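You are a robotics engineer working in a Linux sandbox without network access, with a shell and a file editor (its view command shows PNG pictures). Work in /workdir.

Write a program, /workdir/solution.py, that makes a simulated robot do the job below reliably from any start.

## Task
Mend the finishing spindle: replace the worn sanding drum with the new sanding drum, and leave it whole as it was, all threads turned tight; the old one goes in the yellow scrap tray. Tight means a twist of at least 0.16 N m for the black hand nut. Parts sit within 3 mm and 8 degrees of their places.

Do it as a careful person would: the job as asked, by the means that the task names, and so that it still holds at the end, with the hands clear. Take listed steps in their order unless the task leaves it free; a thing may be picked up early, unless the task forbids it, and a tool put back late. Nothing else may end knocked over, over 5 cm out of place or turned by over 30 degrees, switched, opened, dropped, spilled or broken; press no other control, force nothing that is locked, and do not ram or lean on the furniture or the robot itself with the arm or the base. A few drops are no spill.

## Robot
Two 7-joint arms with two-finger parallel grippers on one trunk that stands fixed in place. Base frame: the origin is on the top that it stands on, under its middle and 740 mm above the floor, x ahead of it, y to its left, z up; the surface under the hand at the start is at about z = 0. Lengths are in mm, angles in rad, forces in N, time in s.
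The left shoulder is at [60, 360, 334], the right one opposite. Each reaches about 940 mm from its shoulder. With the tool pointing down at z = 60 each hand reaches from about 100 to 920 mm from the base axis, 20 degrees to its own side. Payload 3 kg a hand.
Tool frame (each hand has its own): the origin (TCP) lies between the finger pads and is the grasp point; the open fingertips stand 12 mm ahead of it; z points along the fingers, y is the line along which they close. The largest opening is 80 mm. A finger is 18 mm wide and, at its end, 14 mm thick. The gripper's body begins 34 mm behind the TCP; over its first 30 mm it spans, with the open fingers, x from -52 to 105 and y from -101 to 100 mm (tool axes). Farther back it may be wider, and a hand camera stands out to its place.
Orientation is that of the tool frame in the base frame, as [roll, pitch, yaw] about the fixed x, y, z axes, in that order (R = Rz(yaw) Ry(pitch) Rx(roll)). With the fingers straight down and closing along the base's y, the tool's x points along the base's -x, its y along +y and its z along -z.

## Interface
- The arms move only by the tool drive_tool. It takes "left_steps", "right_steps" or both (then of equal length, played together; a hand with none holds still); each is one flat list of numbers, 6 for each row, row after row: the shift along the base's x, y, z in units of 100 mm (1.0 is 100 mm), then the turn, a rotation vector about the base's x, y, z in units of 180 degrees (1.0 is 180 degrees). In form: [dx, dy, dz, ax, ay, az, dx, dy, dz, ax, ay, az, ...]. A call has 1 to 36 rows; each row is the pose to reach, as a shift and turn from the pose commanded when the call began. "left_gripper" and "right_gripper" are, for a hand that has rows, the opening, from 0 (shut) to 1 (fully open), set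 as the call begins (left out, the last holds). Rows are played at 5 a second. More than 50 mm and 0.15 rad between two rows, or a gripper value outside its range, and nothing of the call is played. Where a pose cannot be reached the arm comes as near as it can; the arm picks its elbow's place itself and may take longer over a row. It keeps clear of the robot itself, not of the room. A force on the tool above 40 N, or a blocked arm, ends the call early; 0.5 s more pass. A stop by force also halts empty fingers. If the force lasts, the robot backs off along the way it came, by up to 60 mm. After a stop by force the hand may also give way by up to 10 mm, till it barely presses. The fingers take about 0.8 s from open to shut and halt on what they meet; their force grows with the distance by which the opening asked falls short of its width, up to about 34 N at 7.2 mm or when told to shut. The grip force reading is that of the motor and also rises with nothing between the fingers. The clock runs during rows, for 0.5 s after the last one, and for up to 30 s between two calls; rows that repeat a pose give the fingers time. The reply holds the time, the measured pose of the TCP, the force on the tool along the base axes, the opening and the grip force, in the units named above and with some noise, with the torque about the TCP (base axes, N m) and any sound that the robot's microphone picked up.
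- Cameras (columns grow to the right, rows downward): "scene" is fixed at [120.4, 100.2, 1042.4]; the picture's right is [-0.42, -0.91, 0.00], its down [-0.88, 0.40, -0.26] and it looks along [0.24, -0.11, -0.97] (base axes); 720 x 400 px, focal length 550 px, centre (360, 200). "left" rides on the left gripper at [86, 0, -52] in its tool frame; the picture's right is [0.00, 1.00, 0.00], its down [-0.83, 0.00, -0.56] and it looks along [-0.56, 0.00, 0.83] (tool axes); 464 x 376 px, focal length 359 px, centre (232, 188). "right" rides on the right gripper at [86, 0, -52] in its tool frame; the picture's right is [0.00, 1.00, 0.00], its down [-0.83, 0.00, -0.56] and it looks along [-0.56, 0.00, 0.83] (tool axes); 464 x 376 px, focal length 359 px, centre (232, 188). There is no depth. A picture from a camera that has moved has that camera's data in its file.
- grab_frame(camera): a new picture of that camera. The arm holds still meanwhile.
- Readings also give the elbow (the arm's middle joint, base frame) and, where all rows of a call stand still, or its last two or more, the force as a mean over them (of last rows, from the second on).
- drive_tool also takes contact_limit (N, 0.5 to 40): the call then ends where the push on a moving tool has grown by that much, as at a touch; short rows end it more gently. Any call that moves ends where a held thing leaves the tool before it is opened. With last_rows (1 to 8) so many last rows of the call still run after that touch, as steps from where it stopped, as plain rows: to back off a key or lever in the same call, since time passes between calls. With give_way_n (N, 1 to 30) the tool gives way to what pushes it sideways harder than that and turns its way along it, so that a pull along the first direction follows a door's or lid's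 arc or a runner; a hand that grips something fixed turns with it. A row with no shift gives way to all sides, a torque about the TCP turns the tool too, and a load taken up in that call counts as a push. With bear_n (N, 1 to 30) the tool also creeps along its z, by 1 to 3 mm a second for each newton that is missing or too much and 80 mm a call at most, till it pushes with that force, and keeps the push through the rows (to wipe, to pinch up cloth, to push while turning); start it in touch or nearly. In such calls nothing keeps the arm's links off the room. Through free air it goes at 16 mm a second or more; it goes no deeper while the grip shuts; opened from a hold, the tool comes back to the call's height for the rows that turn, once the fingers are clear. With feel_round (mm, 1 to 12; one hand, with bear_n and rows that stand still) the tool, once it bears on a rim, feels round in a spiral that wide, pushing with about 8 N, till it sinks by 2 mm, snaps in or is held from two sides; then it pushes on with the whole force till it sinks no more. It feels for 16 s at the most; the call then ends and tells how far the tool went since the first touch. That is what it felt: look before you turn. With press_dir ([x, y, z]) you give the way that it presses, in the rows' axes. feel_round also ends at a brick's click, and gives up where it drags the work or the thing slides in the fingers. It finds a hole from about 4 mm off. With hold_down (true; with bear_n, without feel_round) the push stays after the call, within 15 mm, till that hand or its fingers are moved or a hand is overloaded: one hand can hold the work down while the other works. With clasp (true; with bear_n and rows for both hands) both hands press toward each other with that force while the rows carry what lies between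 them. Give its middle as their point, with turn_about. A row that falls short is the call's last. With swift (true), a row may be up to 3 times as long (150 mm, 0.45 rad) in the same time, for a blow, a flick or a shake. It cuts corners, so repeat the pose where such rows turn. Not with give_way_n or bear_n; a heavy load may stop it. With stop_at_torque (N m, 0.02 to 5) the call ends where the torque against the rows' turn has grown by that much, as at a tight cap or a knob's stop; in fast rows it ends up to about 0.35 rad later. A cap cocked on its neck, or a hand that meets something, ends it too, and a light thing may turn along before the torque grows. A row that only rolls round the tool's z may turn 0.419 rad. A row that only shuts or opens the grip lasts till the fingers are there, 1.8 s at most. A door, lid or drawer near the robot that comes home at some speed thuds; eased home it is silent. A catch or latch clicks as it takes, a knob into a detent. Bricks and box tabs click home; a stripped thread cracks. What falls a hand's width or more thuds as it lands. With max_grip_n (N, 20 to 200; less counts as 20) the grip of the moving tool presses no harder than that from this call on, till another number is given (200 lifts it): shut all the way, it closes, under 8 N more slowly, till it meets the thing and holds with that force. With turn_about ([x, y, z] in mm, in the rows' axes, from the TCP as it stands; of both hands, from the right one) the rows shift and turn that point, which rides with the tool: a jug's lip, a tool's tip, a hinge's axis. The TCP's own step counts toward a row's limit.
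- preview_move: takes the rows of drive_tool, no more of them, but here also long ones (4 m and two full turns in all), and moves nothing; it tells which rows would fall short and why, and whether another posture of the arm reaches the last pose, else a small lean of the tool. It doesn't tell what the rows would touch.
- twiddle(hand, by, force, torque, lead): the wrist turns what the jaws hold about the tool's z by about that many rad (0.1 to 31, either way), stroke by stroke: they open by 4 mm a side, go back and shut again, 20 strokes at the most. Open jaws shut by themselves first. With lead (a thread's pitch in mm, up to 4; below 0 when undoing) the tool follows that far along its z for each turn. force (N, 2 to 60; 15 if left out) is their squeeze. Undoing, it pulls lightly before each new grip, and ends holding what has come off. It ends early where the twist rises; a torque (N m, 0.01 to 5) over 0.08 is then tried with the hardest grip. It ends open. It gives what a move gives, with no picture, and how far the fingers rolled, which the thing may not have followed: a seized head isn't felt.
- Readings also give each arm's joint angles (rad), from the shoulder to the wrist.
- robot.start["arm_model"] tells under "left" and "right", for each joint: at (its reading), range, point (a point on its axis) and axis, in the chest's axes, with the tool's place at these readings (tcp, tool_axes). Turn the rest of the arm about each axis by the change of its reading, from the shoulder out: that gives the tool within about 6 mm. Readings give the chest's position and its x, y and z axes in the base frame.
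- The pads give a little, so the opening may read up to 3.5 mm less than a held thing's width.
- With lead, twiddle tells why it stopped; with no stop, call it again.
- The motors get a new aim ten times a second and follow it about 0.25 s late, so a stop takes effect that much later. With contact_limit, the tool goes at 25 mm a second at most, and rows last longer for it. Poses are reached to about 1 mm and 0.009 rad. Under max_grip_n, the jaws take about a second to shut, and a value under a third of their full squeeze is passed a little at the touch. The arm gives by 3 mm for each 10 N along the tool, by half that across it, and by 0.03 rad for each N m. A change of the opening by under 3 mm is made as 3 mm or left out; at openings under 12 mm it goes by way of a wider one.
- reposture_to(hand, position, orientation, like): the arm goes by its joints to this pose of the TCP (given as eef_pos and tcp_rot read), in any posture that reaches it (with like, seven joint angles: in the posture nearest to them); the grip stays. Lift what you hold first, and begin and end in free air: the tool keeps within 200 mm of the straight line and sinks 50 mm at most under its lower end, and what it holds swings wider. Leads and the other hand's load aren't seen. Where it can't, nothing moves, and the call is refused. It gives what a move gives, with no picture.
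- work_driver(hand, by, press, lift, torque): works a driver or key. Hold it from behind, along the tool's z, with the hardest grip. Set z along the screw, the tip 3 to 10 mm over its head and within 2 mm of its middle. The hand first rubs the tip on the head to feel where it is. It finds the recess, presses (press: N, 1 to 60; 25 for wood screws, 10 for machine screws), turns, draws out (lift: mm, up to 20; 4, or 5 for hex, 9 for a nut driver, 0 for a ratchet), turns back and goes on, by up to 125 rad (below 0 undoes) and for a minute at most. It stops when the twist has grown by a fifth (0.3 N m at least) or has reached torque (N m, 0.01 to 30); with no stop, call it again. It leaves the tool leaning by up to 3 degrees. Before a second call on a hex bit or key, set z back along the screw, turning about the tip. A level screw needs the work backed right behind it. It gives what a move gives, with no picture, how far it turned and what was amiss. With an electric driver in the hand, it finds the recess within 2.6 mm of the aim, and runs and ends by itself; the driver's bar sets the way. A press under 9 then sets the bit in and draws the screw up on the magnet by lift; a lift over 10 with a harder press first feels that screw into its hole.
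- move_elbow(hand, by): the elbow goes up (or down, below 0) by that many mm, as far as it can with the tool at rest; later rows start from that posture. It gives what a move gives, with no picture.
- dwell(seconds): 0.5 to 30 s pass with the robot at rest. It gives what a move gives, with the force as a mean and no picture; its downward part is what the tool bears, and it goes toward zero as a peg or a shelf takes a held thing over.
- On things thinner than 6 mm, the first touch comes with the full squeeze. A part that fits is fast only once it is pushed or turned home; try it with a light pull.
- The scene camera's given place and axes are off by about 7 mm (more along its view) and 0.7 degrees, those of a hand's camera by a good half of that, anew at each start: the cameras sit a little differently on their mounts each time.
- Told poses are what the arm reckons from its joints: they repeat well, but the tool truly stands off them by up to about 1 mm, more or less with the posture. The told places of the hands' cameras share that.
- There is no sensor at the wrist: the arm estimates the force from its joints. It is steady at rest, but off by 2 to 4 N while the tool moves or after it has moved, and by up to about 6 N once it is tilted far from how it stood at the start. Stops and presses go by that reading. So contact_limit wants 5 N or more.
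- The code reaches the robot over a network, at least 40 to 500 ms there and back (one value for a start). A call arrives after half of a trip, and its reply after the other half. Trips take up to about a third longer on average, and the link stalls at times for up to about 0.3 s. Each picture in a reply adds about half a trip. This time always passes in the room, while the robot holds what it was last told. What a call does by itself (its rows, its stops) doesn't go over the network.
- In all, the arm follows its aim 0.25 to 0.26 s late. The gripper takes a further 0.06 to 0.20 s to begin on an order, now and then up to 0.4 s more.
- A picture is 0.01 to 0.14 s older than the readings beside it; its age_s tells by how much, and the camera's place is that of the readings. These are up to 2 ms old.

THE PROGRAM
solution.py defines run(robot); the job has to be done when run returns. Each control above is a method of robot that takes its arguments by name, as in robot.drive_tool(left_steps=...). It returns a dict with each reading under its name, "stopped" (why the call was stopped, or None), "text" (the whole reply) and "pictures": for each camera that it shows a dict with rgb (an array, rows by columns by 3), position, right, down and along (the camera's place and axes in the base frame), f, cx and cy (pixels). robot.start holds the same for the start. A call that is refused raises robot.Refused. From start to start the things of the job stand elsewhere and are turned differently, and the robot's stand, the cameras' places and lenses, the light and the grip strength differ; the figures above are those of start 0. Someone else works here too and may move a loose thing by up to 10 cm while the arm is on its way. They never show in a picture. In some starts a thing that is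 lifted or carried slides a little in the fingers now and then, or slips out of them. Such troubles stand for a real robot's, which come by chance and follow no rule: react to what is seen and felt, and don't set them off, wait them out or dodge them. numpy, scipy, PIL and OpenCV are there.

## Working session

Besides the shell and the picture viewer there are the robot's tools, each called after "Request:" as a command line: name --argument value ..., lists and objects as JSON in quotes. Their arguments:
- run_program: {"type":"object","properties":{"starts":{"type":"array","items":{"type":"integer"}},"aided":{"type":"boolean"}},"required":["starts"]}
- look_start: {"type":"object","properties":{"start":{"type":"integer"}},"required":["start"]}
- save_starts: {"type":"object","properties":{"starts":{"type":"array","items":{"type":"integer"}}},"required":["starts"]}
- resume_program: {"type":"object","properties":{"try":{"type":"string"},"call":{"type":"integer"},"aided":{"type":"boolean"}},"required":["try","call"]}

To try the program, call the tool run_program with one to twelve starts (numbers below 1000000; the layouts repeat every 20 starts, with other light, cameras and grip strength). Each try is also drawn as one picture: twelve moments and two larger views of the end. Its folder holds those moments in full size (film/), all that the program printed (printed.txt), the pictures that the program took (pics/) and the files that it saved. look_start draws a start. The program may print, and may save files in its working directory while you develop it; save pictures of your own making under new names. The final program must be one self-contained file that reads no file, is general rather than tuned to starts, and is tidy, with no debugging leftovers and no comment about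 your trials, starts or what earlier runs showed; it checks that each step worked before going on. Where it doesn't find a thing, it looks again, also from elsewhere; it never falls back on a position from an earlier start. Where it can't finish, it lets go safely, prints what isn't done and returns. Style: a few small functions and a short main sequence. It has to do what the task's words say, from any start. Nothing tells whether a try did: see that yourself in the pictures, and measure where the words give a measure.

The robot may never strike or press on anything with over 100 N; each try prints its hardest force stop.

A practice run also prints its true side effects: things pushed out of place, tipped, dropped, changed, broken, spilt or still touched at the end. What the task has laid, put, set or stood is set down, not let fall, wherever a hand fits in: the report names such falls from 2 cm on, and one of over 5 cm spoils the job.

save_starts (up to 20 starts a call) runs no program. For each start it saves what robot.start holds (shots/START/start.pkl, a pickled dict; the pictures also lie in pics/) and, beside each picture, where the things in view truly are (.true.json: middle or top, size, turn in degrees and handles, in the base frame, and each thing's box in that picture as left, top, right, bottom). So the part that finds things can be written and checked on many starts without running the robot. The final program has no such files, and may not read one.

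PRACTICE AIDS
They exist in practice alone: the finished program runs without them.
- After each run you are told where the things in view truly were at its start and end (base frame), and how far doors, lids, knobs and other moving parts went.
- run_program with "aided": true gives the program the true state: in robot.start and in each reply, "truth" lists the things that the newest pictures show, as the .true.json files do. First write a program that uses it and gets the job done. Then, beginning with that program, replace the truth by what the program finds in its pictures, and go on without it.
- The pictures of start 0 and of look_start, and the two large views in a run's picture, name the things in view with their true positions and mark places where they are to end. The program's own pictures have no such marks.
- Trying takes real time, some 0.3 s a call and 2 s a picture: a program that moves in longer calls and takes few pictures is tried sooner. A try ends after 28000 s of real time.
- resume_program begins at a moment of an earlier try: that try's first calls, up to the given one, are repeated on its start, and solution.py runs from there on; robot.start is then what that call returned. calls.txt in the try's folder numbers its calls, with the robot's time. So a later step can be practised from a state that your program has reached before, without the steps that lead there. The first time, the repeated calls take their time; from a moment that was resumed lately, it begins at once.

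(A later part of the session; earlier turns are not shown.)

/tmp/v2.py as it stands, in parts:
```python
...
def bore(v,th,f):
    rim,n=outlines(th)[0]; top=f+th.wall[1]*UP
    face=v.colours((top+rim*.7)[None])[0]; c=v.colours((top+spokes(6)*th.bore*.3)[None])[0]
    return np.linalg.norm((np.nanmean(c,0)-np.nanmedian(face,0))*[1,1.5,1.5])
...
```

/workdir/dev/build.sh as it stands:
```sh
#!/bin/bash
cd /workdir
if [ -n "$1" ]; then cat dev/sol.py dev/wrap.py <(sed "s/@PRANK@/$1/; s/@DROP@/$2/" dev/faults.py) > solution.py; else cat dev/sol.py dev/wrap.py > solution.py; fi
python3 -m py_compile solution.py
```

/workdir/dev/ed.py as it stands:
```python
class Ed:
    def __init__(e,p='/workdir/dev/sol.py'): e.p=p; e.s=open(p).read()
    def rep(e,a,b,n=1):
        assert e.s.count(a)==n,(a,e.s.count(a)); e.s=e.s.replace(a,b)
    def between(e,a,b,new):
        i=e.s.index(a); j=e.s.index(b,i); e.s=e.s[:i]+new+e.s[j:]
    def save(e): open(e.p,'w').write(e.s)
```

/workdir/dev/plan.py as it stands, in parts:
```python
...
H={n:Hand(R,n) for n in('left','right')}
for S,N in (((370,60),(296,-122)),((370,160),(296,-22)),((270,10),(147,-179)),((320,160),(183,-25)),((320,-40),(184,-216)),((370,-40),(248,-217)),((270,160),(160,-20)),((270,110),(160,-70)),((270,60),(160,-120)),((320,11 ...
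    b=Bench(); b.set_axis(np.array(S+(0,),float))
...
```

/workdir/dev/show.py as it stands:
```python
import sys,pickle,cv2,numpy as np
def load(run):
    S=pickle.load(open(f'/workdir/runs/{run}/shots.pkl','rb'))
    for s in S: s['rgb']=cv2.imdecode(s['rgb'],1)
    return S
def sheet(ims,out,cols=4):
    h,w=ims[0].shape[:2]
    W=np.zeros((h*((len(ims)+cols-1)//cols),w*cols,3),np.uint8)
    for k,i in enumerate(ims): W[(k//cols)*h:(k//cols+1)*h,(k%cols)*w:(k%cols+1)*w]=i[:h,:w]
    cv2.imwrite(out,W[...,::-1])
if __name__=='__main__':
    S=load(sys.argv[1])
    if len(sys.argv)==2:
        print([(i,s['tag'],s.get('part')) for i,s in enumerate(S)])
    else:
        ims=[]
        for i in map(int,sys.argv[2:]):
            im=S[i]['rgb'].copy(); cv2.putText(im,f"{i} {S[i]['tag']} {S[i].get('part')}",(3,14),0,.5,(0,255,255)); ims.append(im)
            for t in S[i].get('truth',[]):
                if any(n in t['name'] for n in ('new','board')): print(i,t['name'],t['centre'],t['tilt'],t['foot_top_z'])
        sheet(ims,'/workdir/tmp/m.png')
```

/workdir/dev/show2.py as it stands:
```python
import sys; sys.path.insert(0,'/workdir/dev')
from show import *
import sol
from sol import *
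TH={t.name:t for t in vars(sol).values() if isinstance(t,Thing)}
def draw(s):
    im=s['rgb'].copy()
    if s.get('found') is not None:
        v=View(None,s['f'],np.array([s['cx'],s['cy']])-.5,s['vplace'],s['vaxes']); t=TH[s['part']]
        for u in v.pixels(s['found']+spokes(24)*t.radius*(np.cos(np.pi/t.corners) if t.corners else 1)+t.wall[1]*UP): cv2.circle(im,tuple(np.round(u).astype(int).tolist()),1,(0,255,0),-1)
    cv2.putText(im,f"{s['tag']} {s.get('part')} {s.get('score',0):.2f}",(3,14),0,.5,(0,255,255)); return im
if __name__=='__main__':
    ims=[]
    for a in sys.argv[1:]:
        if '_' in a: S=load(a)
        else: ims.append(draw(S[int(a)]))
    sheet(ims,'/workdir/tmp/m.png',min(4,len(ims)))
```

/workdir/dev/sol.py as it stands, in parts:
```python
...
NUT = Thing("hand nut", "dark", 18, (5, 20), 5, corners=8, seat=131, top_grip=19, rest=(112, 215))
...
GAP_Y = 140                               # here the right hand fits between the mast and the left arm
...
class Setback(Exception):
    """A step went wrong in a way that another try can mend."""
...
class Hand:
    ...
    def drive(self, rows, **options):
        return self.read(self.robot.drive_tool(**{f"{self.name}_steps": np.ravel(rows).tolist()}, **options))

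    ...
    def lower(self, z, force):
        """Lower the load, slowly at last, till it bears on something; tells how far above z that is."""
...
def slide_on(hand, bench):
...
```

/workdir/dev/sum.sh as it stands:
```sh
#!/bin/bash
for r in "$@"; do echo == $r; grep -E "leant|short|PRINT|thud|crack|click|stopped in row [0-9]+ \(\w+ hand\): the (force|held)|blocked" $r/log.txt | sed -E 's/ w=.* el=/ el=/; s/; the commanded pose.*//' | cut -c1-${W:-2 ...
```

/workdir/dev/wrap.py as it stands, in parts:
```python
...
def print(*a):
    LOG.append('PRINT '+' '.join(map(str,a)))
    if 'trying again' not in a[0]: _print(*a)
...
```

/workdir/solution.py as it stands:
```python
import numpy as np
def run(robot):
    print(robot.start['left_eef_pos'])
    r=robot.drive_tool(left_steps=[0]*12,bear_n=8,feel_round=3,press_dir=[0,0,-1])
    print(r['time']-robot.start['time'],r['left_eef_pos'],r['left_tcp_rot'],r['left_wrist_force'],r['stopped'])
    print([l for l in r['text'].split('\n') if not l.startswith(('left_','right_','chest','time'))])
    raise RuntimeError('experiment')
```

```bash
cd /workdir; python3 - <<'E'
import sys; sys.path.insert(0,'dev')
from ed import Ed
e=Ed()
e.rep('GAP_Y = 140                               # here the right hand fits between the mast and the left arm','GAP_Y = 80                                # from here on to the left, the hand is clear of the mast')
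e.rep('rest=(-118, 220))','rest=(-118, -20))')
e.rep('wish[1] = np.clip(GAP_Y, self.axis[1], wish[1])','wish[1] = max(wish[1], GAP_Y)')
e.rep('''    if not -4 < hand.lower(place[2], 7 if part is NUT else 10) < 12:
        raise Setback("it did not go down onto its seat")
''','''    force = 7 if part is NUT else 10
    gap = hand.lower(place[2], force)
    if gap > 12:
        hand.drive(np.zeros(12), bear_n=8, feel_round=3, press_dir=[0, 0, -1])
        gap = hand.lower(place[2], force)
    if not -4 < gap < 12:
        raise Setback("it did not go down onto its seat")
''')
e.rep('''def slide_on(hand, bench):
''','''def slide_on(hand, bench):
    """Lower the load over the shaft; if it catches on the way, feel round for the bore."""
''')
e.save()
E
sed -i 's/((370,160),(296,-22))/((370,160),(301,10)),((370,110),(222,-72)),((370,60),(307,-75)),((370,60),(216,-122)),((320,10),(235,-125)),((270,10),(205,-120))/; s/,((270,160),(160,-20)).*(200,-70))):/):/' dev/plan.py; python3 dev/plan.py | cut -c1-200; dev/build.sh
```

```text
(370, 60) han 0/9>0/10 | fla 0/2>0/10 | bru 0/10>0/10[-118.   20.] | spa s>s | wor s>s | wor 0/10>0/10 | new 0/10>0/10 | new s>s | spa s>s | bru 0/10>0/10 | fla 0/10>0/2 | han 0/10>0/9
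(370, 160) han 0/9>0/10 | fla 0/2>0/10 | bru 0/10>0/10 | spa s>s | wor s>s | wor 0/10>0/10 | new 0/10>0/10 | new s>s | spa s>s | bru 0/10>0/10 | fla 0/10>0/2 | han 0/10>0/9
(370, 110) han 0/9>0/10 | fla 0/2>0/10 | bru 0/10>0/10 | spa s>s | wor s>s | wor 0/10>0/10 | new 0/10>0/10 | new s>s | spa s>s | bru 0/10>0/10 | fla 0/10>0/2 | han 0/10>0/9
(370, 60) han 0/9>0/10 | fla 0/2>0/10 | bru 0/10>0/10[-118.   20.] | spa s>s | wor s>s | wor 0/10>0/10 | new 0/10>0/10 | new s>s | spa s>s | bru 0/10>0/10 | fla 0/10>0/2 | han 0/10>0/9
(370, 60) han 0/9>0/10 | fla 0/2>0/10 | bru 0/10>0/10[-118.   20.] | spa s>s | wor s>s | wor 0/10>0/10 | new 0/10>0/10 | new s>s | spa s>s | bru 0/10>0/10 | fla 0/10>0/2 | han 0/10>0/9
(320, 10) han 0/9>0/10 | fla 0/2>0/10 | bru 0/10>0/10[-118.   70.] | spa s>s | wor s>s | wor 0/10>0/10 | new 0/10>0/10 | new s>s | spa s>s | bru 0/10>0/10 | fla 0/10>0/2 | han 0/10>0/9
(270, 10) han 0/9>0/10 | fla 0/2>0/10 | bru 0/10>0/10[-118.   70.] | spa s>s | wor s>s | wor 0/6>0/10 | new 0/10>0/6 | new s>s | spa s>s | bru 0/10>0/10 | fla 0/10>0/2 | han 0/10>0/9
(270, 10) han 0/9>0/10 | fla 0/2>0/10 | bru 0/10>0/10[-118.   70.] | spa s>s | wor s>s | wor 0/6>0/10 | new -70/10>0/6 | new s>s | spa s>s | bru 0/10>0/10 | fla 0/10>0/2 | han 0/10>0/9
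(320, 160) han 0/9>0/10 | fla 0/2>0/10 | bru 0/10>0/10 | spa s>s | wor s>s | wor 0/6>0/10 | new 20/10>0/6 | new s>s | spa s>s | bru 0/10>0/10 | fla 0/10>0/2 | han 0/10>0/9
(320, -40) han 0/9>0/10 | fla 0/2>0/10 | bru 0/10>0/10[-118.  120.] | spa s>s | wor s>s | wor 0/10>0/10 | new 10/10>0/10 | new s>s | spa s>s | bru 0/10>0/10 | fla 0/10>0/2 | han 0/10>0/9
(370, -40) han 0/9>0/10 | fla 0/2>0/10 | bru 0/10>0/10[-118.  120.] | spa s>s | wor s>s | wor 0/10>0/10 | new 0/10>0/10 | new s>s | spa s>s | bru 0/10>0/10 | fla 0/10>0/2 | han 0/10>0/9
```

Request:
run_program --starts '[311,316,318,319,308,312,315,314]' --aided true

```text
start 311: the program ran to its end; ended at 979 s after 386 calls; force stops 0; side effects: none; picture: runs/047_start311/film.png
truly, at the start (base frame, mm): new sanding drum middle [285.0, -75.0, 29.0], turned -90.0 degrees; polishing brush wheel middle [370.0, 60.0, 104.0], turned -90.0 degrees; steel flange middle [370.0, 60.0, 126.0], turned -90.0 degrees; black hand nut middle [370.0, 60.0, 141.0], turned -90.0 degrees; worn sanding drum middle [370.0, 60.0, 55.0], turned -90.0 degrees; scrap tray top [425.0, -115.0, 16.0], turned -90.0 degrees; yellow scrap tray middle [425.0, -115.0, 25.0], turned -90.0 degrees; spindle leaflet middle [635.0, 24.0, 133.0], turned -90.0 degrees; blue work t-shirt middle [482.0, 543.0, 44.0], its own corners (two of the hem, then the upper outer ends) [[388.0, 535.0, 4.0], [492.0, 562.0, 2.0], [401.0, 414.0, 12.0], [413.0, 602.0, 1.0]], the middle of its top edge [592.0, 511.0, 4.0], 12% lying open; spindle stand middle [370.0, 60.0, 77.0], turned -90.0 degrees; orange buffing cloth middle [486.0, -369.0, 15.0], its own corners [[435.0, -349.0, 1.0], [372.0, -402.0, 12.0], [586.0, -337.0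, 1.0], [544.0, -268.0, 1.0]], 30% lying open; spindle board middle [370.0, 60.0, 6.0], turned -90.0 degrees
truly, at the end (base frame, mm): new sanding drum middle [370.0, 60.0, 55.0], turned -90.0 degrees; polishing brush wheel middle [370.0, 60.0, 104.0], turned -90.0 degrees; steel flange middle [371.0, 60.0, 126.0], turned -90.0 degrees; black hand nut middle [370.0, 60.0, 141.0], turned -94.0 degrees; worn sanding drum middle [426.0, -117.0, 33.0], turned -89.0 degrees; scrap tray top [425.0, -115.0, 16.0], turned -90.0 degrees; blue work t-shirt middle [482.0, 543.0, 44.0], its own corners (two of the hem, then the upper outer ends) [[388.0, 535.0, 4.0], [492.0, 562.0, 2.0], [401.0, 414.0, 12.0], [413.0, 602.0, 1.0]], the middle of its top edge [592.0, 511.0, 4.0], 12% lying open; orange buffing cloth middle [486.0, -369.0, 15.0], its own corners [[435.0, -349.0, 1.0], [372.0, -402.0, 12.0], [586.0, -337.0, 1.0], [544.0, -268.0, 1.0]], 30% lying open
The new drum is fitted, the nut is tight and the worn drum is in the scrap tray.

start 316: the program ran to its end; ended at 1088 s after 412 calls; force stops 0; side effects: none; picture: runs/047_start316/film.png
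truly, at the start (base frame, mm): new sanding drum middle [285.0, -75.0, 29.0], turned -90.0 degrees; polishing brush wheel middle [370.0, 60.0, 104.0], turned -90.0 degrees; steel flange middle [370.0, 60.0, 126.0], turned -90.0 degrees; black hand nut middle [370.0, 60.0, 141.0], turned -90.0 degrees; scrap tray top [425.0, -115.0, 16.0], turned -90.0 degrees; spindle leaflet middle [639.0, 24.0, 133.0], turned -91.0 degrees; spindle stand middle [370.0, 60.0, 77.0], turned -90.0 degrees; spindle board middle [370.0, 60.0, 6.0], turned -90.0 degrees; yellow scrap tray middle [425.0, -115.0, 25.0], turned -90.0 degrees; blue work t-shirt middle [482.0, 543.0, 44.0], its own corners (two of the hem, then the upper outer ends) [[388.0, 535.0, 4.0], [492.0, 562.0, 2.0], [401.0, 414.0, 12.0], [413.0, 602.0, 1.0]], the middle of its top edge [592.0, 511.0, 4.0], 12% lying open; orange buffing cloth middle [486.0, -369.0, 15.0], its own corners [[435.0, -349.0, 1.0], [372.0, -402.0, 12.0], [586.0, -337.0, 1.0], [544.0, -268.0, 1.0]], 30% lying open
truly, at the end (base frame, mm): polishing brush wheel middle [370.0, 61.0, 104.0], turned -90.0 degrees; steel flange middle [370.0, 60.0, 126.0], turned -90.0 degrees; black hand nut middle [370.0, 60.0, 141.0], turned -93.0 degrees; worn sanding drum middle [427.0, -116.0, 33.0], turned -87.0 degrees; scrap tray top [425.0, -115.0, 16.0], turned -90.0 degrees; blue work t-shirt middle [482.0, 543.0, 44.0], its own corners (two of the hem, then the upper outer ends) [[388.0, 535.0, 4.0], [492.0, 562.0, 2.0], [401.0, 414.0, 12.0], [413.0, 602.0, 1.0]], the middle of its top edge [592.0, 511.0, 4.0], 12% lying open; orange buffing cloth middle [486.0, -369.0, 15.0], its own corners [[435.0, -349.0, 1.0], [372.0, -402.0, 12.0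], [586.0, -337.0, 1.0], [544.0, -268.0, 1.0]], 30% lying open
The new drum is fitted, the nut is tight and the worn drum is in the scrap tray.

start 318: the program ran to its end; ended at 1149 s after 400 calls; force stops 0; side effects: none; picture: runs/047_start318/film.png
truly, at the start (base frame, mm): new sanding drum middle [285.0, -75.0, 29.0], turned -90.0 degrees; polishing brush wheel middle [370.0, 60.0, 104.0], turned -90.0 degrees; steel flange middle [370.0, 60.0, 126.0], turned -90.0 degrees; black hand nut middle [370.0, 60.0, 141.0], turned -90.0 degrees; scrap tray top [425.0, -115.0, 16.0], turned -90.0 degrees; spindle leaflet middle [632.0, 27.0, 133.0], turned -91.0 degrees; yellow scrap tray middle [425.0, -115.0, 25.0], turned -90.0 degrees; blue work t-shirt middle [482.0, 543.0, 44.0], its own corners (two of the hem, then the upper outer ends) [[388.0, 535.0, 4.0], [492.0, 562.0, 2.0], [401.0, 414.0, 12.0], [413.0, 602.0, 1.0]], the middle of its top edge [592.0, 511.0, 4.0], 12% lying open; orange buffing cloth middle [486.0, -369.0, 15.0], its own corners [[435.0, -349.0, 1.0], [372.0, -402.0, 12.0], [586.0, -337.0, 1.0], [544.0, -268.0, 1.0]], 30% lying open
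truly, at the end (base frame, mm): new sanding drum middle [370.0, 60.0, 55.0], turned -89.0 degrees; polishing brush wheel middle [370.0, 61.0, 104.0], turned -90.0 degrees; steel flange middle [371.0, 61.0, 126.0], turned -90.0 degrees; black hand nut middle [370.0, 60.0, 141.0], turned -93.0 degrees; worn sanding drum middle [427.0, -117.0, 33.0], turned -88.0 degrees; scrap tray top [425.0, -115.0, 16.0], turned -90.0 degrees; blue work t-shirt middle [482.0, 543.0, 44.0], its own corners (two of the hem, then the upper outer ends) [[388.0, 535.0, 4.0], [492.0, 562.0, 2.0], [401.0, 414.0, 12.0], [413.0, 602.0, 1.0]], the middle of its top edge [592.0, 511.0, 4.0], 12% lying open; orange buffing cloth middle [486.0, -369.0, 15.0], its own corners [[435.0, -349.0, 1.0], [372.0, -402.0, 12.0], [586.0, -337.0, 1.0], [544.0, -268.0, 1.0]], 30% lying open
The new drum is fitted, the nut is tight and the worn drum is in the scrap tray.

start 319: the program ran to its end; ended at 1017 s after 389 calls; force stops 0; side effects: none; picture: runs/047_start319/film.png
truly, at the start (base frame, mm): new sanding drum middle [285.0, -125.0, 29.0], turned -90.0 degrees; brass spacer middle [370.0, 10.0, 79.0], turned -90.0 degrees; polishing brush wheel middle [370.0, 10.0, 104.0], turned -90.0 degrees; steel flange middle [370.0, 10.0, 126.0], turned -90.0 degrees; black hand nut middle [370.0, 10.0, 141.0], turned -90.0 degrees; worn sanding drum middle [370.0, 10.0, 55.0], turned -90.0 degrees; scrap tray top [425.0, -165.0, 16.0], turned -90.0 degrees; spindle leaflet middle [632.0, 29.0, 133.0], turned -93.0 degrees; orange buffing cloth middle [486.0, -419.0, 15.0], its own corners [[435.0, -399.0, 1.0], [372.0, -452.0, 12.0], [586.0, -387.0, 1.0], [544.0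, -318.0, 1.0]], 30% lying open; yellow scrap tray middle [425.0, -165.0, 25.0], turned -90.0 degrees
truly, at the end (base frame, mm): new sanding drum middle [370.0, 10.0, 55.0], turned -88.0 degrees; brass spacer middle [370.0, 11.0, 79.0], turned -87.0 degrees; polishing brush wheel middle [370.0, 11.0, 104.0], turned -90.0 degrees; steel flange middle [370.0, 10.0, 126.0], turned -85.0 degrees; black hand nut middle [370.0, 10.0, 141.0], turned -96.0 degrees; worn sanding drum middle [426.0, -166.0, 33.0], turned -90.0 degrees; scrap tray top [425.0, -165.0, 16.0], turned -90.0 degrees; orange buffing cloth middle [486.0, -419.0, 15.0], its own corners [[435.0, -399.0, 1.0], [372.0, -452.0, 12.0], [586.0, -387.0, 1.0], [544.0, -318.0, 1.0]], 30% lying open
The new drum is fitted, the nut is tight and the worn drum is in the scrap tray.

start 308: the program ran to its end; ended at 1053 s after 380 calls; force stops 0; side effects: none; picture: runs/047_start308/film.png
truly, at the start (base frame, mm): new sanding drum middle [301.0, 10.0, 29.0], turned 50.0 degrees; polishing brush wheel middle [370.0, 160.0, 104.0], turned -90.0 degrees; steel flange middle [370.0, 160.0, 126.0], turned -90.0 degrees; black hand nut middle [370.0, 160.0, 141.0], turned -90.0 degrees; worn sanding drum middle [370.0, 160.0, 55.0], turned -90.0 degrees; scrap tray top [425.0, -15.0, 16.0], turned -90.0 degrees; blue work t-shirt middle [482.0, 643.0, 44.0], its own corners (two of the hem, then the upper outer ends) [[388.0, 635.0, 4.0], [493.0, 661.0, 2.0], [401.0, 514.0, 12.0], [413.0, 702.0, 1.0]], the middle of its top edge [592.0, 611.0, 4.0], 12% lying open; spindle leaflet middle [628.0, 220.0, 133.0], turned -91.0 degrees; yellow scrap tray middle [425.0, -15.0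, 25.0], turned -90.0 degrees; orange buffing cloth middle [486.0, -269.0, 15.0], its own corners [[435.0, -249.0, 1.0], [372.0, -302.0, 12.0], [586.0, -237.0, 1.0], [544.0, -168.0, 1.0]], 30% lying open
truly, at the end (base frame, mm): new sanding drum middle [370.0, 160.0, 55.0], turned 50.0 degrees; polishing brush wheel middle [371.0, 160.0, 104.0], turned -90.0 degrees; steel flange middle [371.0, 160.0, 126.0], turned -90.0 degrees; black hand nut middle [370.0, 160.0, 141.0], turned -90.0 degrees; worn sanding drum middle [427.0, -15.0, 33.0], turned -89.0 degrees; scrap tray top [425.0, -15.0, 16.0], turned -90.0 degrees; blue work t-shirt middle [482.0, 643.0, 44.0], its own corners (two of the hem, then the upper outer ends) [[388.0, 635.0, 4.0], [493.0, 661.0, 2.0], [401.0, 514.0, 12.0], [413.0, 702.0, 1.0]], the middle of its top edge [592.0, 611.0, 4.0], 12% lying open; orange buffing cloth middle [486.0, -269.0, 15.0], its own corners [[435.0, -249.0, 1.0], [372.0, -302.0, 12.0], [586.0, -237.0, 1.0], [544.0, -168.0, 1.0]], 30% lying open
The new drum is fitted, the nut is tight and the worn drum is in the scrap tray.

start 312: the program ran to its end; ended at 1131 s after 413 calls; force stops 0; side effects: none; picture: runs/047_start312/film.png
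truly, at the start (base frame, mm): new sanding drum middle [155.0, -170.0, 29.0], turned 162.0 degrees; polishing brush wheel middle [270.0, 10.0, 104.0], turned -90.0 degrees; steel flange middle [270.0, 10.0, 126.0], turned -90.0 degrees; black hand nut middle [270.0, 10.0, 141.0], turned -90.0 degrees; scrap tray top [325.0, -165.0, 16.0], turned -90.0 degrees; spindle leaflet middle [532.0, 66.0, 133.0], turned -88.0 degrees; orange buffing cloth middle [386.0, -419.0, 15.0], its own corners [[335.0, -399.0, 1.0], [272.0, -452.0, 12.0], [486.0, -387.0, 1.0], [444.0, -318.0, 1.0]], 30% lying open
truly, at the end (base frame, mm): polishing brush wheel middle [270.0, 11.0, 104.0], turned -90.0 degrees; steel flange middle [270.0, 11.0, 126.0], turned -91.0 degrees; black hand nut middle [270.0, 10.0, 141.0], turned -94.0 degrees; worn sanding drum middle [328.0, -166.0, 33.0], turned -88.0 degrees; scrap tray top [325.0, -165.0, 16.0], turned -90.0 degrees; blue work t-shirt middle [382.0, 493.0, 44.0], its own corners (two of the hem, then the upper outer ends) [[288.0, 485.0, 4.0], [393.0, 512.0, 2.0], [301.0, 364.0, 12.0], [313.0, 552.0, 1.0]], the middle of its top edge [492.0, 461.0, 4.0], 12% lying open; orange buffing cloth middle [386.0, -419.0, 15.0], its own corners [[335.0, -399.0, 1.0], [272.0, -452.0, 12.0], [486.0, -387.0, 1.0], [444.0, -318.0, 1.0]], 30% lying open
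The new drum is fitted, the nut is tight and the worn drum is in the scrap tray.

start 315: the program ran to its end; ended at 1108 s after 437 calls; force stops 0; side effects: none; picture: runs/047_start315/film.png
truly, at the start (base frame, mm): new sanding drum middle [183.0, -25.0, 29.0], turned 53.0 degrees; polishing brush wheel middle [320.0, 160.0, 104.0], turned -90.0 degrees; steel flange middle [320.0, 160.0, 126.0], turned -90.0 degrees; black hand nut middle [320.0, 160.0, 141.0], turned -90.0 degrees; worn sanding drum middle [320.0, 160.0, 55.0], turned -90.0 degrees; scrap tray top [375.0, -15.0, 16.0], turned -90.0 degrees; spindle leaflet middle [584.0, 169.0, 133.0], turned -92.0 degrees; spindle stand middle [320.0, 160.0, 77.0], turned -90.0 degrees; spindle board middle [320.0, 160.0, 6.0], turned -90.0 degrees; yellow scrap tray middle [375.0, -15.0, 25.0], turned -90.0 degrees; blue work t-shirt middle [432.0, 643.0, 44.0], its own corners (two of the hem, then the upper outer ends) [[338.0, 635.0, 4.0], [442.0, 662.0, 2.0], [351.0, 514.0, 12.0], [363.0, 702.0, 1.0]], the middle of its top edge [542.0, 611.0, 4.0], 12% lying open
truly, at the end (base frame, mm): new sanding drum middle [319.0, 160.0, 55.0], turned 33.0 degrees; polishing brush wheel middle [320.0, 161.0, 104.0], turned -92.0 degrees; steel flange middle [320.0, 160.0, 126.0], turned -92.0 degrees; black hand nut middle [320.0, 160.0, 141.0], turned -92.0 degrees; worn sanding drum middle [376.0, -16.0, 33.0], turned -90.0 degrees; scrap tray top [375.0, -15.0, 16.0], turned -90.0 degrees; blue work t-shirt middle [432.0, 643.0, 44.0], its own corners (two of the hem, then the upper outer ends) [[338.0, 635.0, 4.0], [442.0, 662.0, 2.0], [351.0, 514.0, 12.0], [363.0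, 702.0, 1.0]], the middle of its top edge [542.0, 611.0, 4.0], 12% lying open; orange buffing cloth middle [436.0, -269.0, 15.0], its own corners [[385.0, -249.0, 1.0], [322.0, -302.0, 12.0], [536.0, -237.0, 1.0], [494.0, -168.0, 1.0]], 30% lying open
The new drum is fitted, the nut is tight and the worn drum is in the scrap tray.

start 314: the program ran to its end; ended at 1025 s after 384 calls; force stops 0; side effects: none; picture: runs/047_start314/film.png
truly, at the start (base frame, mm): new sanding drum middle [147.0, -179.0, 29.0], turned -101.0 degrees; polishing brush wheel middle [270.0, 10.0, 104.0], turned -90.0 degrees; steel flange middle [270.0, 10.0, 126.0], turned -90.0 degrees; black hand nut middle [270.0, 10.0, 141.0], turned -90.0 degrees; scrap tray top [273.0, -165.0, 16.0], turned 75.0 degrees; spindle leaflet middle [532.0, -6.0, 133.0], turned -92.0 degrees; orange buffing cloth middle [386.0, -419.0, 15.0], its own corners [[335.0, -399.0, 1.0], [272.0, -452.0, 12.0], [486.0, -387.0, 1.0], [444.0, -318.0, 1.0]], 30% lying open; spindle stand middle [270.0, 10.0, 77.0], turned -90.0 degrees; spindle board middle [270.0, 10.0, 6.0], turned -90.0 degrees; yellow scrap tray middle [273.0, -165.0, 25.0], turned 75.0 degrees
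truly, at the end (base frame, mm): polishing brush wheel middle [270.0, 11.0, 104.0], turned -90.0 degrees; steel flange middle [270.0, 10.0, 126.0], turned -90.0 degrees; black hand nut middle [270.0, 10.0, 141.0], turned -93.0 degrees; worn sanding drum middle [275.0, -166.0, 33.0], turned -83.0 degrees; scrap tray top [273.0, -165.0, 16.0], turned 75.0 degrees; blue work t-shirt middle [382.0, 493.0, 44.0], its own corners (two of the hem, then the upper outer ends) [[288.0, 485.0, 4.0], [392.0, 512.0, 2.0], [301.0, 364.0, 12.0], [313.0, 552.0, 1.0]], the middle of its top edge [492.0, 461.0, 4.0], 12% lying open; orange buffing cloth middle [386.0, -419.0, 15.0], its own corners [[335.0, -399.0, 1.0], [272.0, -452.0, 12.0], [486.0, -387.0, 1.0], [444.0, -318.0, 1.0]], 30% lying open
The new drum is fitted, the nut is tight and the worn drum is in the scrap tray.
```

```bash
cd /workdir; W=150 dev/sum.sh runs/047_* | grep -v "is fitted"; python3 - <<'E'
import glob,re,collections
import numpy as np
sc=collections.defaultdict(list); er=collections.defaultdict(list)
for f in glob.glob('runs/04[17]*/log.txt'):
    for l in open(f):
        m=re.match(r"  SEE #\d+ (\w+) (.*?) like ([\d.]+) at \[(.*?)\] err (\[.*?\]|None)",l)
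        if m:
            z=float(m.group(4).split()[2]); k=(m.group(1),m.group(2),'shaft' if z>25 else 'ground')
            sc[k].append(float(m.group(3)))
            if m.group(5)!='None': er[k].append(np.hypot(*map(float,m.group(5)[1:-1].split())))
        m=re.match(r"  REV #\d+ (.*) ([\d.]+)",l)
        if m: sc[('rev',m.group(1),'')].append(float(m.group(2)))
for k in sorted(sc): print(k,len(sc[k]),np.sort(sc[k])[:4],np.round(np.sort(er[k])[-2:],1) if er[k] else '')
E
```

```text
== runs/047_start308
== runs/047_start311
== runs/047_start312
== runs/047_start314
== runs/047_start315
126 t=386.9 left drive p=[320.2, 163.9, 171.1] el=[ 61 389 659]  ['stopped in row 8 (left hand): the held thing left the tool
PRINT spacer: it slipped out of the fingers; trying again
PRINT spacer: the spindle was not where it had been; trying again
== runs/047_start316
59 t=272.1 left drive p=[370.6, 59.9, 174.7] el=[104 317 655]  ['stopped in row 4 (left hand): the held thing left the tool
PRINT flange: it slipped out of the fingers; trying again
76 t=295.4 left drive p=[370.4, 59.3, 188.5] el=[ 96 325 657]  ['stopped in row 5 (left hand): the held thing left the tool
PRINT flange: it slipped out of the fingers; trying again
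== runs/047_start318
100 t=358.1 right drive p=[369.5, 59.0, 196.0] el=[ 146 -276  638]  ['stopped in row 7 (right hand): the held thing left the tool
PRINT brush wheel: it slipped out of the fingers; trying again
== runs/047_start319
('near', 'brush wheel', 'ground') 33 [1. 1. 1. 1.] [1.  1.1]
('near', 'brush wheel', 'shaft') 49 [0.87 0.87 0.87 0.87] [2.2 2.3]
('near', 'flange', 'ground') 33 [0.97 0.97 0.97 0.97] [1.3 1.6]
('near', 'flange', 'shaft') 50 [1. 1. 1. 1.] [1.7 2. ]
('near', 'hand nut', 'ground') 32 [0.96 0.96 0.96 0.96] [1.7 1.8]
('near', 'hand nut', 'shaft') 32 [0.97 0.98 0.98 0.98] [1.6 1.6]
('near', 'new drum', 'ground') 49 [0.97 0.99 0.99 1.  ] [5.4 6.4]
('near', 'new drum', 'shaft') 35 [0.67 0.67 0.67 0.68] [20.8 22.4]
('near', 'scrap tray', 'ground') 48 [0.8 1.  1.  1. ] [3.1 3.4]
('near', "shaft's tip", 'shaft') 17 [1. 1. 1. 1.] [1.2 1.3]
('near', 'spacer', 'ground') 37 [0.   0.86 0.97 0.97] [ 1.6 62.4]
('near', 'spacer', 'shaft') 50 [0.71 0.71 0.71 0.71] [2.6 2.6]
('near', 'worn drum', 'ground') 65 [0.   0.   0.13 0.73] [73.8 95.1]
('near', 'worn drum', 'shaft') 16 [0.66 0.68 0.69 0.69] [2.7 2.8]
('rev', 'brush wheel', '') 92 [0.91 0.91 0.94 0.94] 
('rev', 'flange', '') 122 [0.95 0.95 0.95 0.95] 
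('rev', 'hand nut', '') 156 [0.97 0.98 0.98 0.98] 
('rev', 'new drum', '') 23 [1. 1. 1. 1.] 
('rev', 'spacer', '') 88 [1. 1. 1. 1.] 
('rev', 'worn drum', '') 18 [0.52 0.99 0.99 1.  ] 
('search', 'brush wheel', 'ground') 1 [1.] [1.7]
('search', 'brush wheel', 'shaft') 1 [1.] [0.7]
('search', 'flange', 'ground') 1 [0.96] [2.1]
('search', 'flange', 'shaft') 2 [1. 1.] [0.7 0.9]
('search', 'new drum', 'ground') 17 [0.82 0.92 0.93 0.95] [3.9 8.1]
('search', 'new drum', 'shaft') 12 [0.67 0.67 0.68 0.68] [4.7 4.8]
('search', 'scrap tray', 'ground') 16 [1. 1. 1. 1.] [4.5 5. ]
('search', 'spacer', 'ground') 3 [1. 1. 1.] [1.8 2. ]
('search', 'spacer', 'shaft') 1 [0.94] [3.]
('search', 'spindle stand', 'ground') 18 [0.99 1.   1.   1.  ] [4.2 4.7]
('search', 'worn drum', 'ground') 18 [0.44 0.46 0.47 0.51] [  5.8 437.9]
```

```bash
cd /workdir; n=$(grep -n "spindle was not" runs/047_start315/log.txt | cut -d: -f1); sed -n "$((n-75)),$((n+14))p" runs/047_start315/log.txt | grep -E "SEE|PRINT|REV.*new" | cut -c1-150; echo; grep -E "SEE.*worn drum like 0.[0-7]|REV.*worn drum 0.5" runs/04[17]*/log.txt | grep -v " 38. \]" | cut -c6-170
```

```text
  SEE #34 near new drum like 1.00 at [365.5 340.7  12. ] err [-0.5 -0.3] true ([366.0, 341.0, 29.0], 0)
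  REV #35 new drum 1.00
  SEE #36 near shaft's tip like 1.00 at [320.  159.4 141. ] err [ 0.  -0.6] true ([320.0, 160.0, 77.0], 0)
  SEE #37 near new drum like 1.00 at [366.6 341.   12. ] err [0.6 0. ] true ([366.0, 341.0, 29.0], 0)
  SEE #38 near new drum like 0.73 at [320.4 159.3  38. ] err [ 0.4 -0.7] true ([320.0, 160.0, 55.0], 0)
  SEE #40 near new drum like 0.73 at [300.6 167.5  38. ] err [-19.4   7.5] true ([320.0, 160.0, 55.0], 0)
  SEE #41 search spindle stand like 0.99 at [317.4 161.9  12. ] err [-2.6  1.9] true ([320.0, 160.0, 77.0], 0)
  SEE #42 search new drum like 0.67 at [315.3 160.9  38. ] err [-4.7  0.9] true ([320.0, 160.0, 55.0], 0)
  SEE #43 search new drum like 0.68 at [317.6 160.   38. ] err [-2.4  0. ] true ([320.0, 160.0, 55.0], 0)
  SEE #44 search new drum like 0.68 at [319.3 163.   38. ] err [-0.7  3. ] true ([320.0, 160.0, 55.0], 0)
  SEE #45 search new drum like 0.74 at [317.7 161.9  38. ] err [-2.3  1.9] true ([320.0, 160.0, 55.0], 0)
  SEE #46 search new drum like 0.73 at [317.1 159.4  38. ] err [-2.9 -0.6] true ([320.0, 160.0, 55.0], 0)
  SEE #47 search new drum like 0.74 at [318.4 164.4  38. ] err [-1.6  4.4] true ([320.0, 160.0, 55.0], 0)
PRINT spacer: the spindle was not where it had been; trying again
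  SEE #49 near new drum like 0.77 at [320.5 159.4  38. ] err [ 0.5 -0.6] true ([320.0, 160.0, 55.0], 0)

041_start102/log.txt:  SEE #23 near worn drum like 0.00 at [405.9 275.9  12. ] err [ 60.9 -73.1] true ([345.0, 349.0, 29.0], 0)
041_start110/log.txt:  SEE #26 near worn drum like 0.00 at [405.5 224.3  12. ] err [ 70.5 -21.7] true ([335.0, 246.0, 29.0], 0)
041_start113/log.txt:  SEE #23 search worn drum like 0.44 at [336.1  60.   20. ] err [1.1 1. ] true ([335.0, 59.0, 47.0], 15)
041_start113/log.txt:  SEE #24 search worn drum like 0.58 at [335.4  63.9  20. ] err [0.4 4.9] true ([335.0, 59.0, 47.0], 15)
041_start113/log.txt:  SEE #25 search worn drum like 0.51 at [350.6 496.6   0. ] err [ 15.6 437.6] true ([335.0, 59.0, 47.0], 15)
041_start113/log.txt:  SEE #26 search worn drum like 0.59 at [337.8  61.4  20. ] err [2.8 2.4] true ([335.0, 59.0, 47.0], 15)
041_start113/log.txt:  SEE #27 search worn drum like 0.63 at [337.1  63.9  20. ] err [2.1 4.9] true ([335.0, 59.0, 47.0], 15)
041_start113/log.txt:  SEE #28 search worn drum like 0.53 at [338.8  58.6  20. ] err [ 3.8 -0.4] true ([335.0, 59.0, 47.0], 15)
041_start113/log.txt:  REV #29 worn drum 0.52
041_start113/log.txt:  SEE #30 search worn drum like 0.47 at [336.3  62.   20. ] err [1.3 3. ] true ([335.0, 59.0, 47.0], 15)
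041_start113/log.txt:  SEE #31 search worn drum like 0.58 at [335.8  64.7  20. ] err [0.8 5.7] true ([335.0, 59.0, 47.0], 15)
041_start113/log.txt:  SEE #32 search worn drum like 0.46 at [336.9  58.5  20. ] err [ 1.9 -0.5] true ([335.0, 59.0, 47.0], 15)
041_start113/log.txt:  SEE #33 search worn drum like 0.59 at [338.1  62.1  20. ] err [3.1 3.1] true ([335.0, 59.0, 47.0], 15)
041_start113/log.txt:  SEE #34 search worn drum like 0.67 at [336.8  64.5  20. ] err [1.8 5.5] true ([335.0, 59.0, 47.0], 15)
041_start113/log.txt:  SEE #35 search worn drum like 0.53 at [337.7  59.6  20. ] err [2.7 0.6] true ([335.0, 59.0, 47.0], 15)
041_start113/log.txt:  SEE #36 near worn drum like 0.73 at [341.9  66.7  20. ] err [6.9 7.7] true ([335.0, 59.0, 47.0], 15)
047_start311/log.txt:  SEE #23 near worn drum like 0.13 at [397.6 265.5  12. ] err [22.6 -6.5] true ([375.0, 272.0, 29.0], 0)
```

```bash
cd /workdir; python3 dev/show2.py 047_start315 38 40 49 041_start113 36
```

```text
(no output)
```

View /workdir/tmp/m.png

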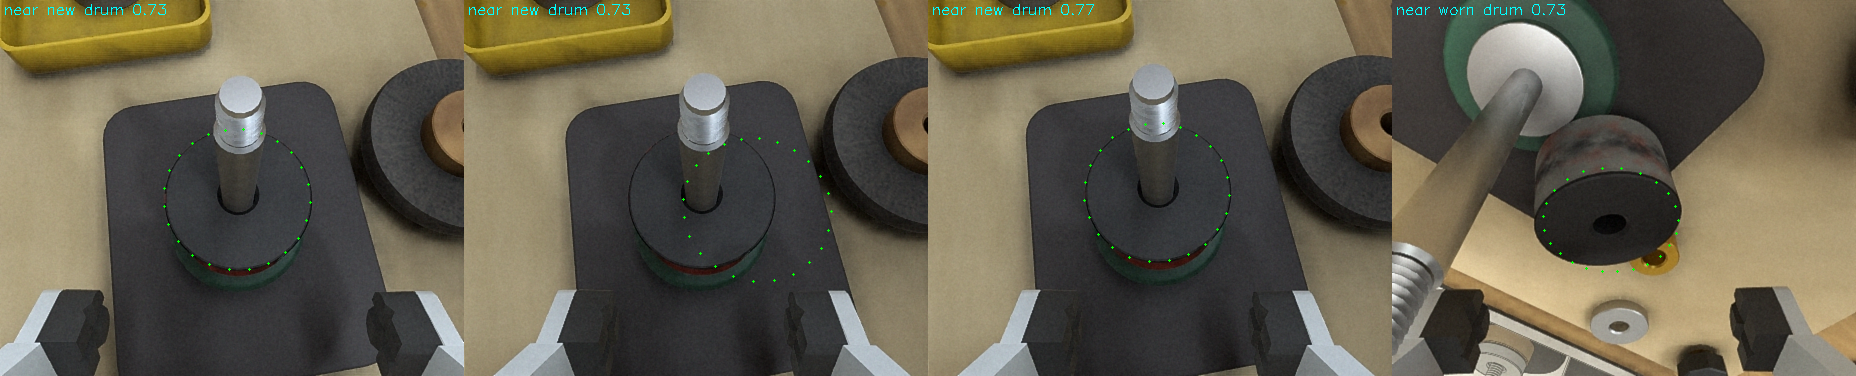

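```bash
cd /workdir; cat dev/ev6.py; cat dev/show.py
```

```text
import sys; sys.path.insert(0,'/workdir/dev')
from ev5 import *
TH={t.name:t for t in vars(sol).values() if isinstance(t,Thing)}
def ev(r):
    o=[]
    for i,s,v,now,known in shots(r):
        th=TH.get(s.get('part'))
        if s['tag']=='near' and th in now and apart(s['mid'],now[th])<12:
            f,sc=locate(v,th,s['mid']+patch(16,2)); o.append(((th.name,'shaft' if f[2]>30 else 'board'),sc,apart(f,now[th]),r[-11:]+'#%d'%i))
    return o
from multiprocessing import Pool
C=defaultdict(list)
for o in Pool(2).map(ev,sorted(sum((glob.glob('/workdir/runs/'+a) for a in sys.argv[1:]),[]))):
    for x in o: C[x[0]].append(x[1:])
for k in sorted(C):
    L=sorted(C[k]); w=max(L,key=lambda x:x[1]); print(k,len(L),'med %.2f'%L[len(L)//2][0],[f"{x[0]:.2f} {x[2]}" for x in L[:3]],'err med %.1f max %.1f %s'%(np.median([x[1] for x in L]),w[1],w[2]))
import sys,pickle,cv2,numpy as np
def load(run):
    S=pickle.load(open(f'/workdir/runs/{run}/shots.pkl','rb'))
    for s in S: s['rgb']=cv2.imdecode(s['rgb'],1)
    return S
def sheet(ims,out,cols=4):
    h,w=ims[0].shape[:2]
    W=np.zeros((h*((len(ims)+cols-1)//cols),w*cols,3),np.uint8)
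    for k,i in enumerate(ims): W[(k//cols)*h:(k//cols+1)*h,(k%cols)*w:(k%cols+1)*w]=i[:h,:w]
    cv2.imwrite(out,W[...,::-1])
if __name__=='__main__':
    S=load(sys.argv[1])
    if len(sys.argv)==2:
        print([(i,s['tag'],s.get('part')) for i,s in enumerate(S)])
    else:
        ims=[]
        for i in map(int,sys.argv[2:]):
            im=S[i]['rgb'].copy(); cv2.putText(im,f"{i} {S[i]['tag']} {S[i].get('part')}",(3,14),0,.5,(0,255,255)); ims.append(im)
            for t in S[i].get('truth',[]):
                if any(n in t['name'] for n in ('new','board')): print(i,t['name'],t['centre'],t['tilt'],t['foot_top_z'])
        sheet(ims,'/workdir/tmp/m.png')
```

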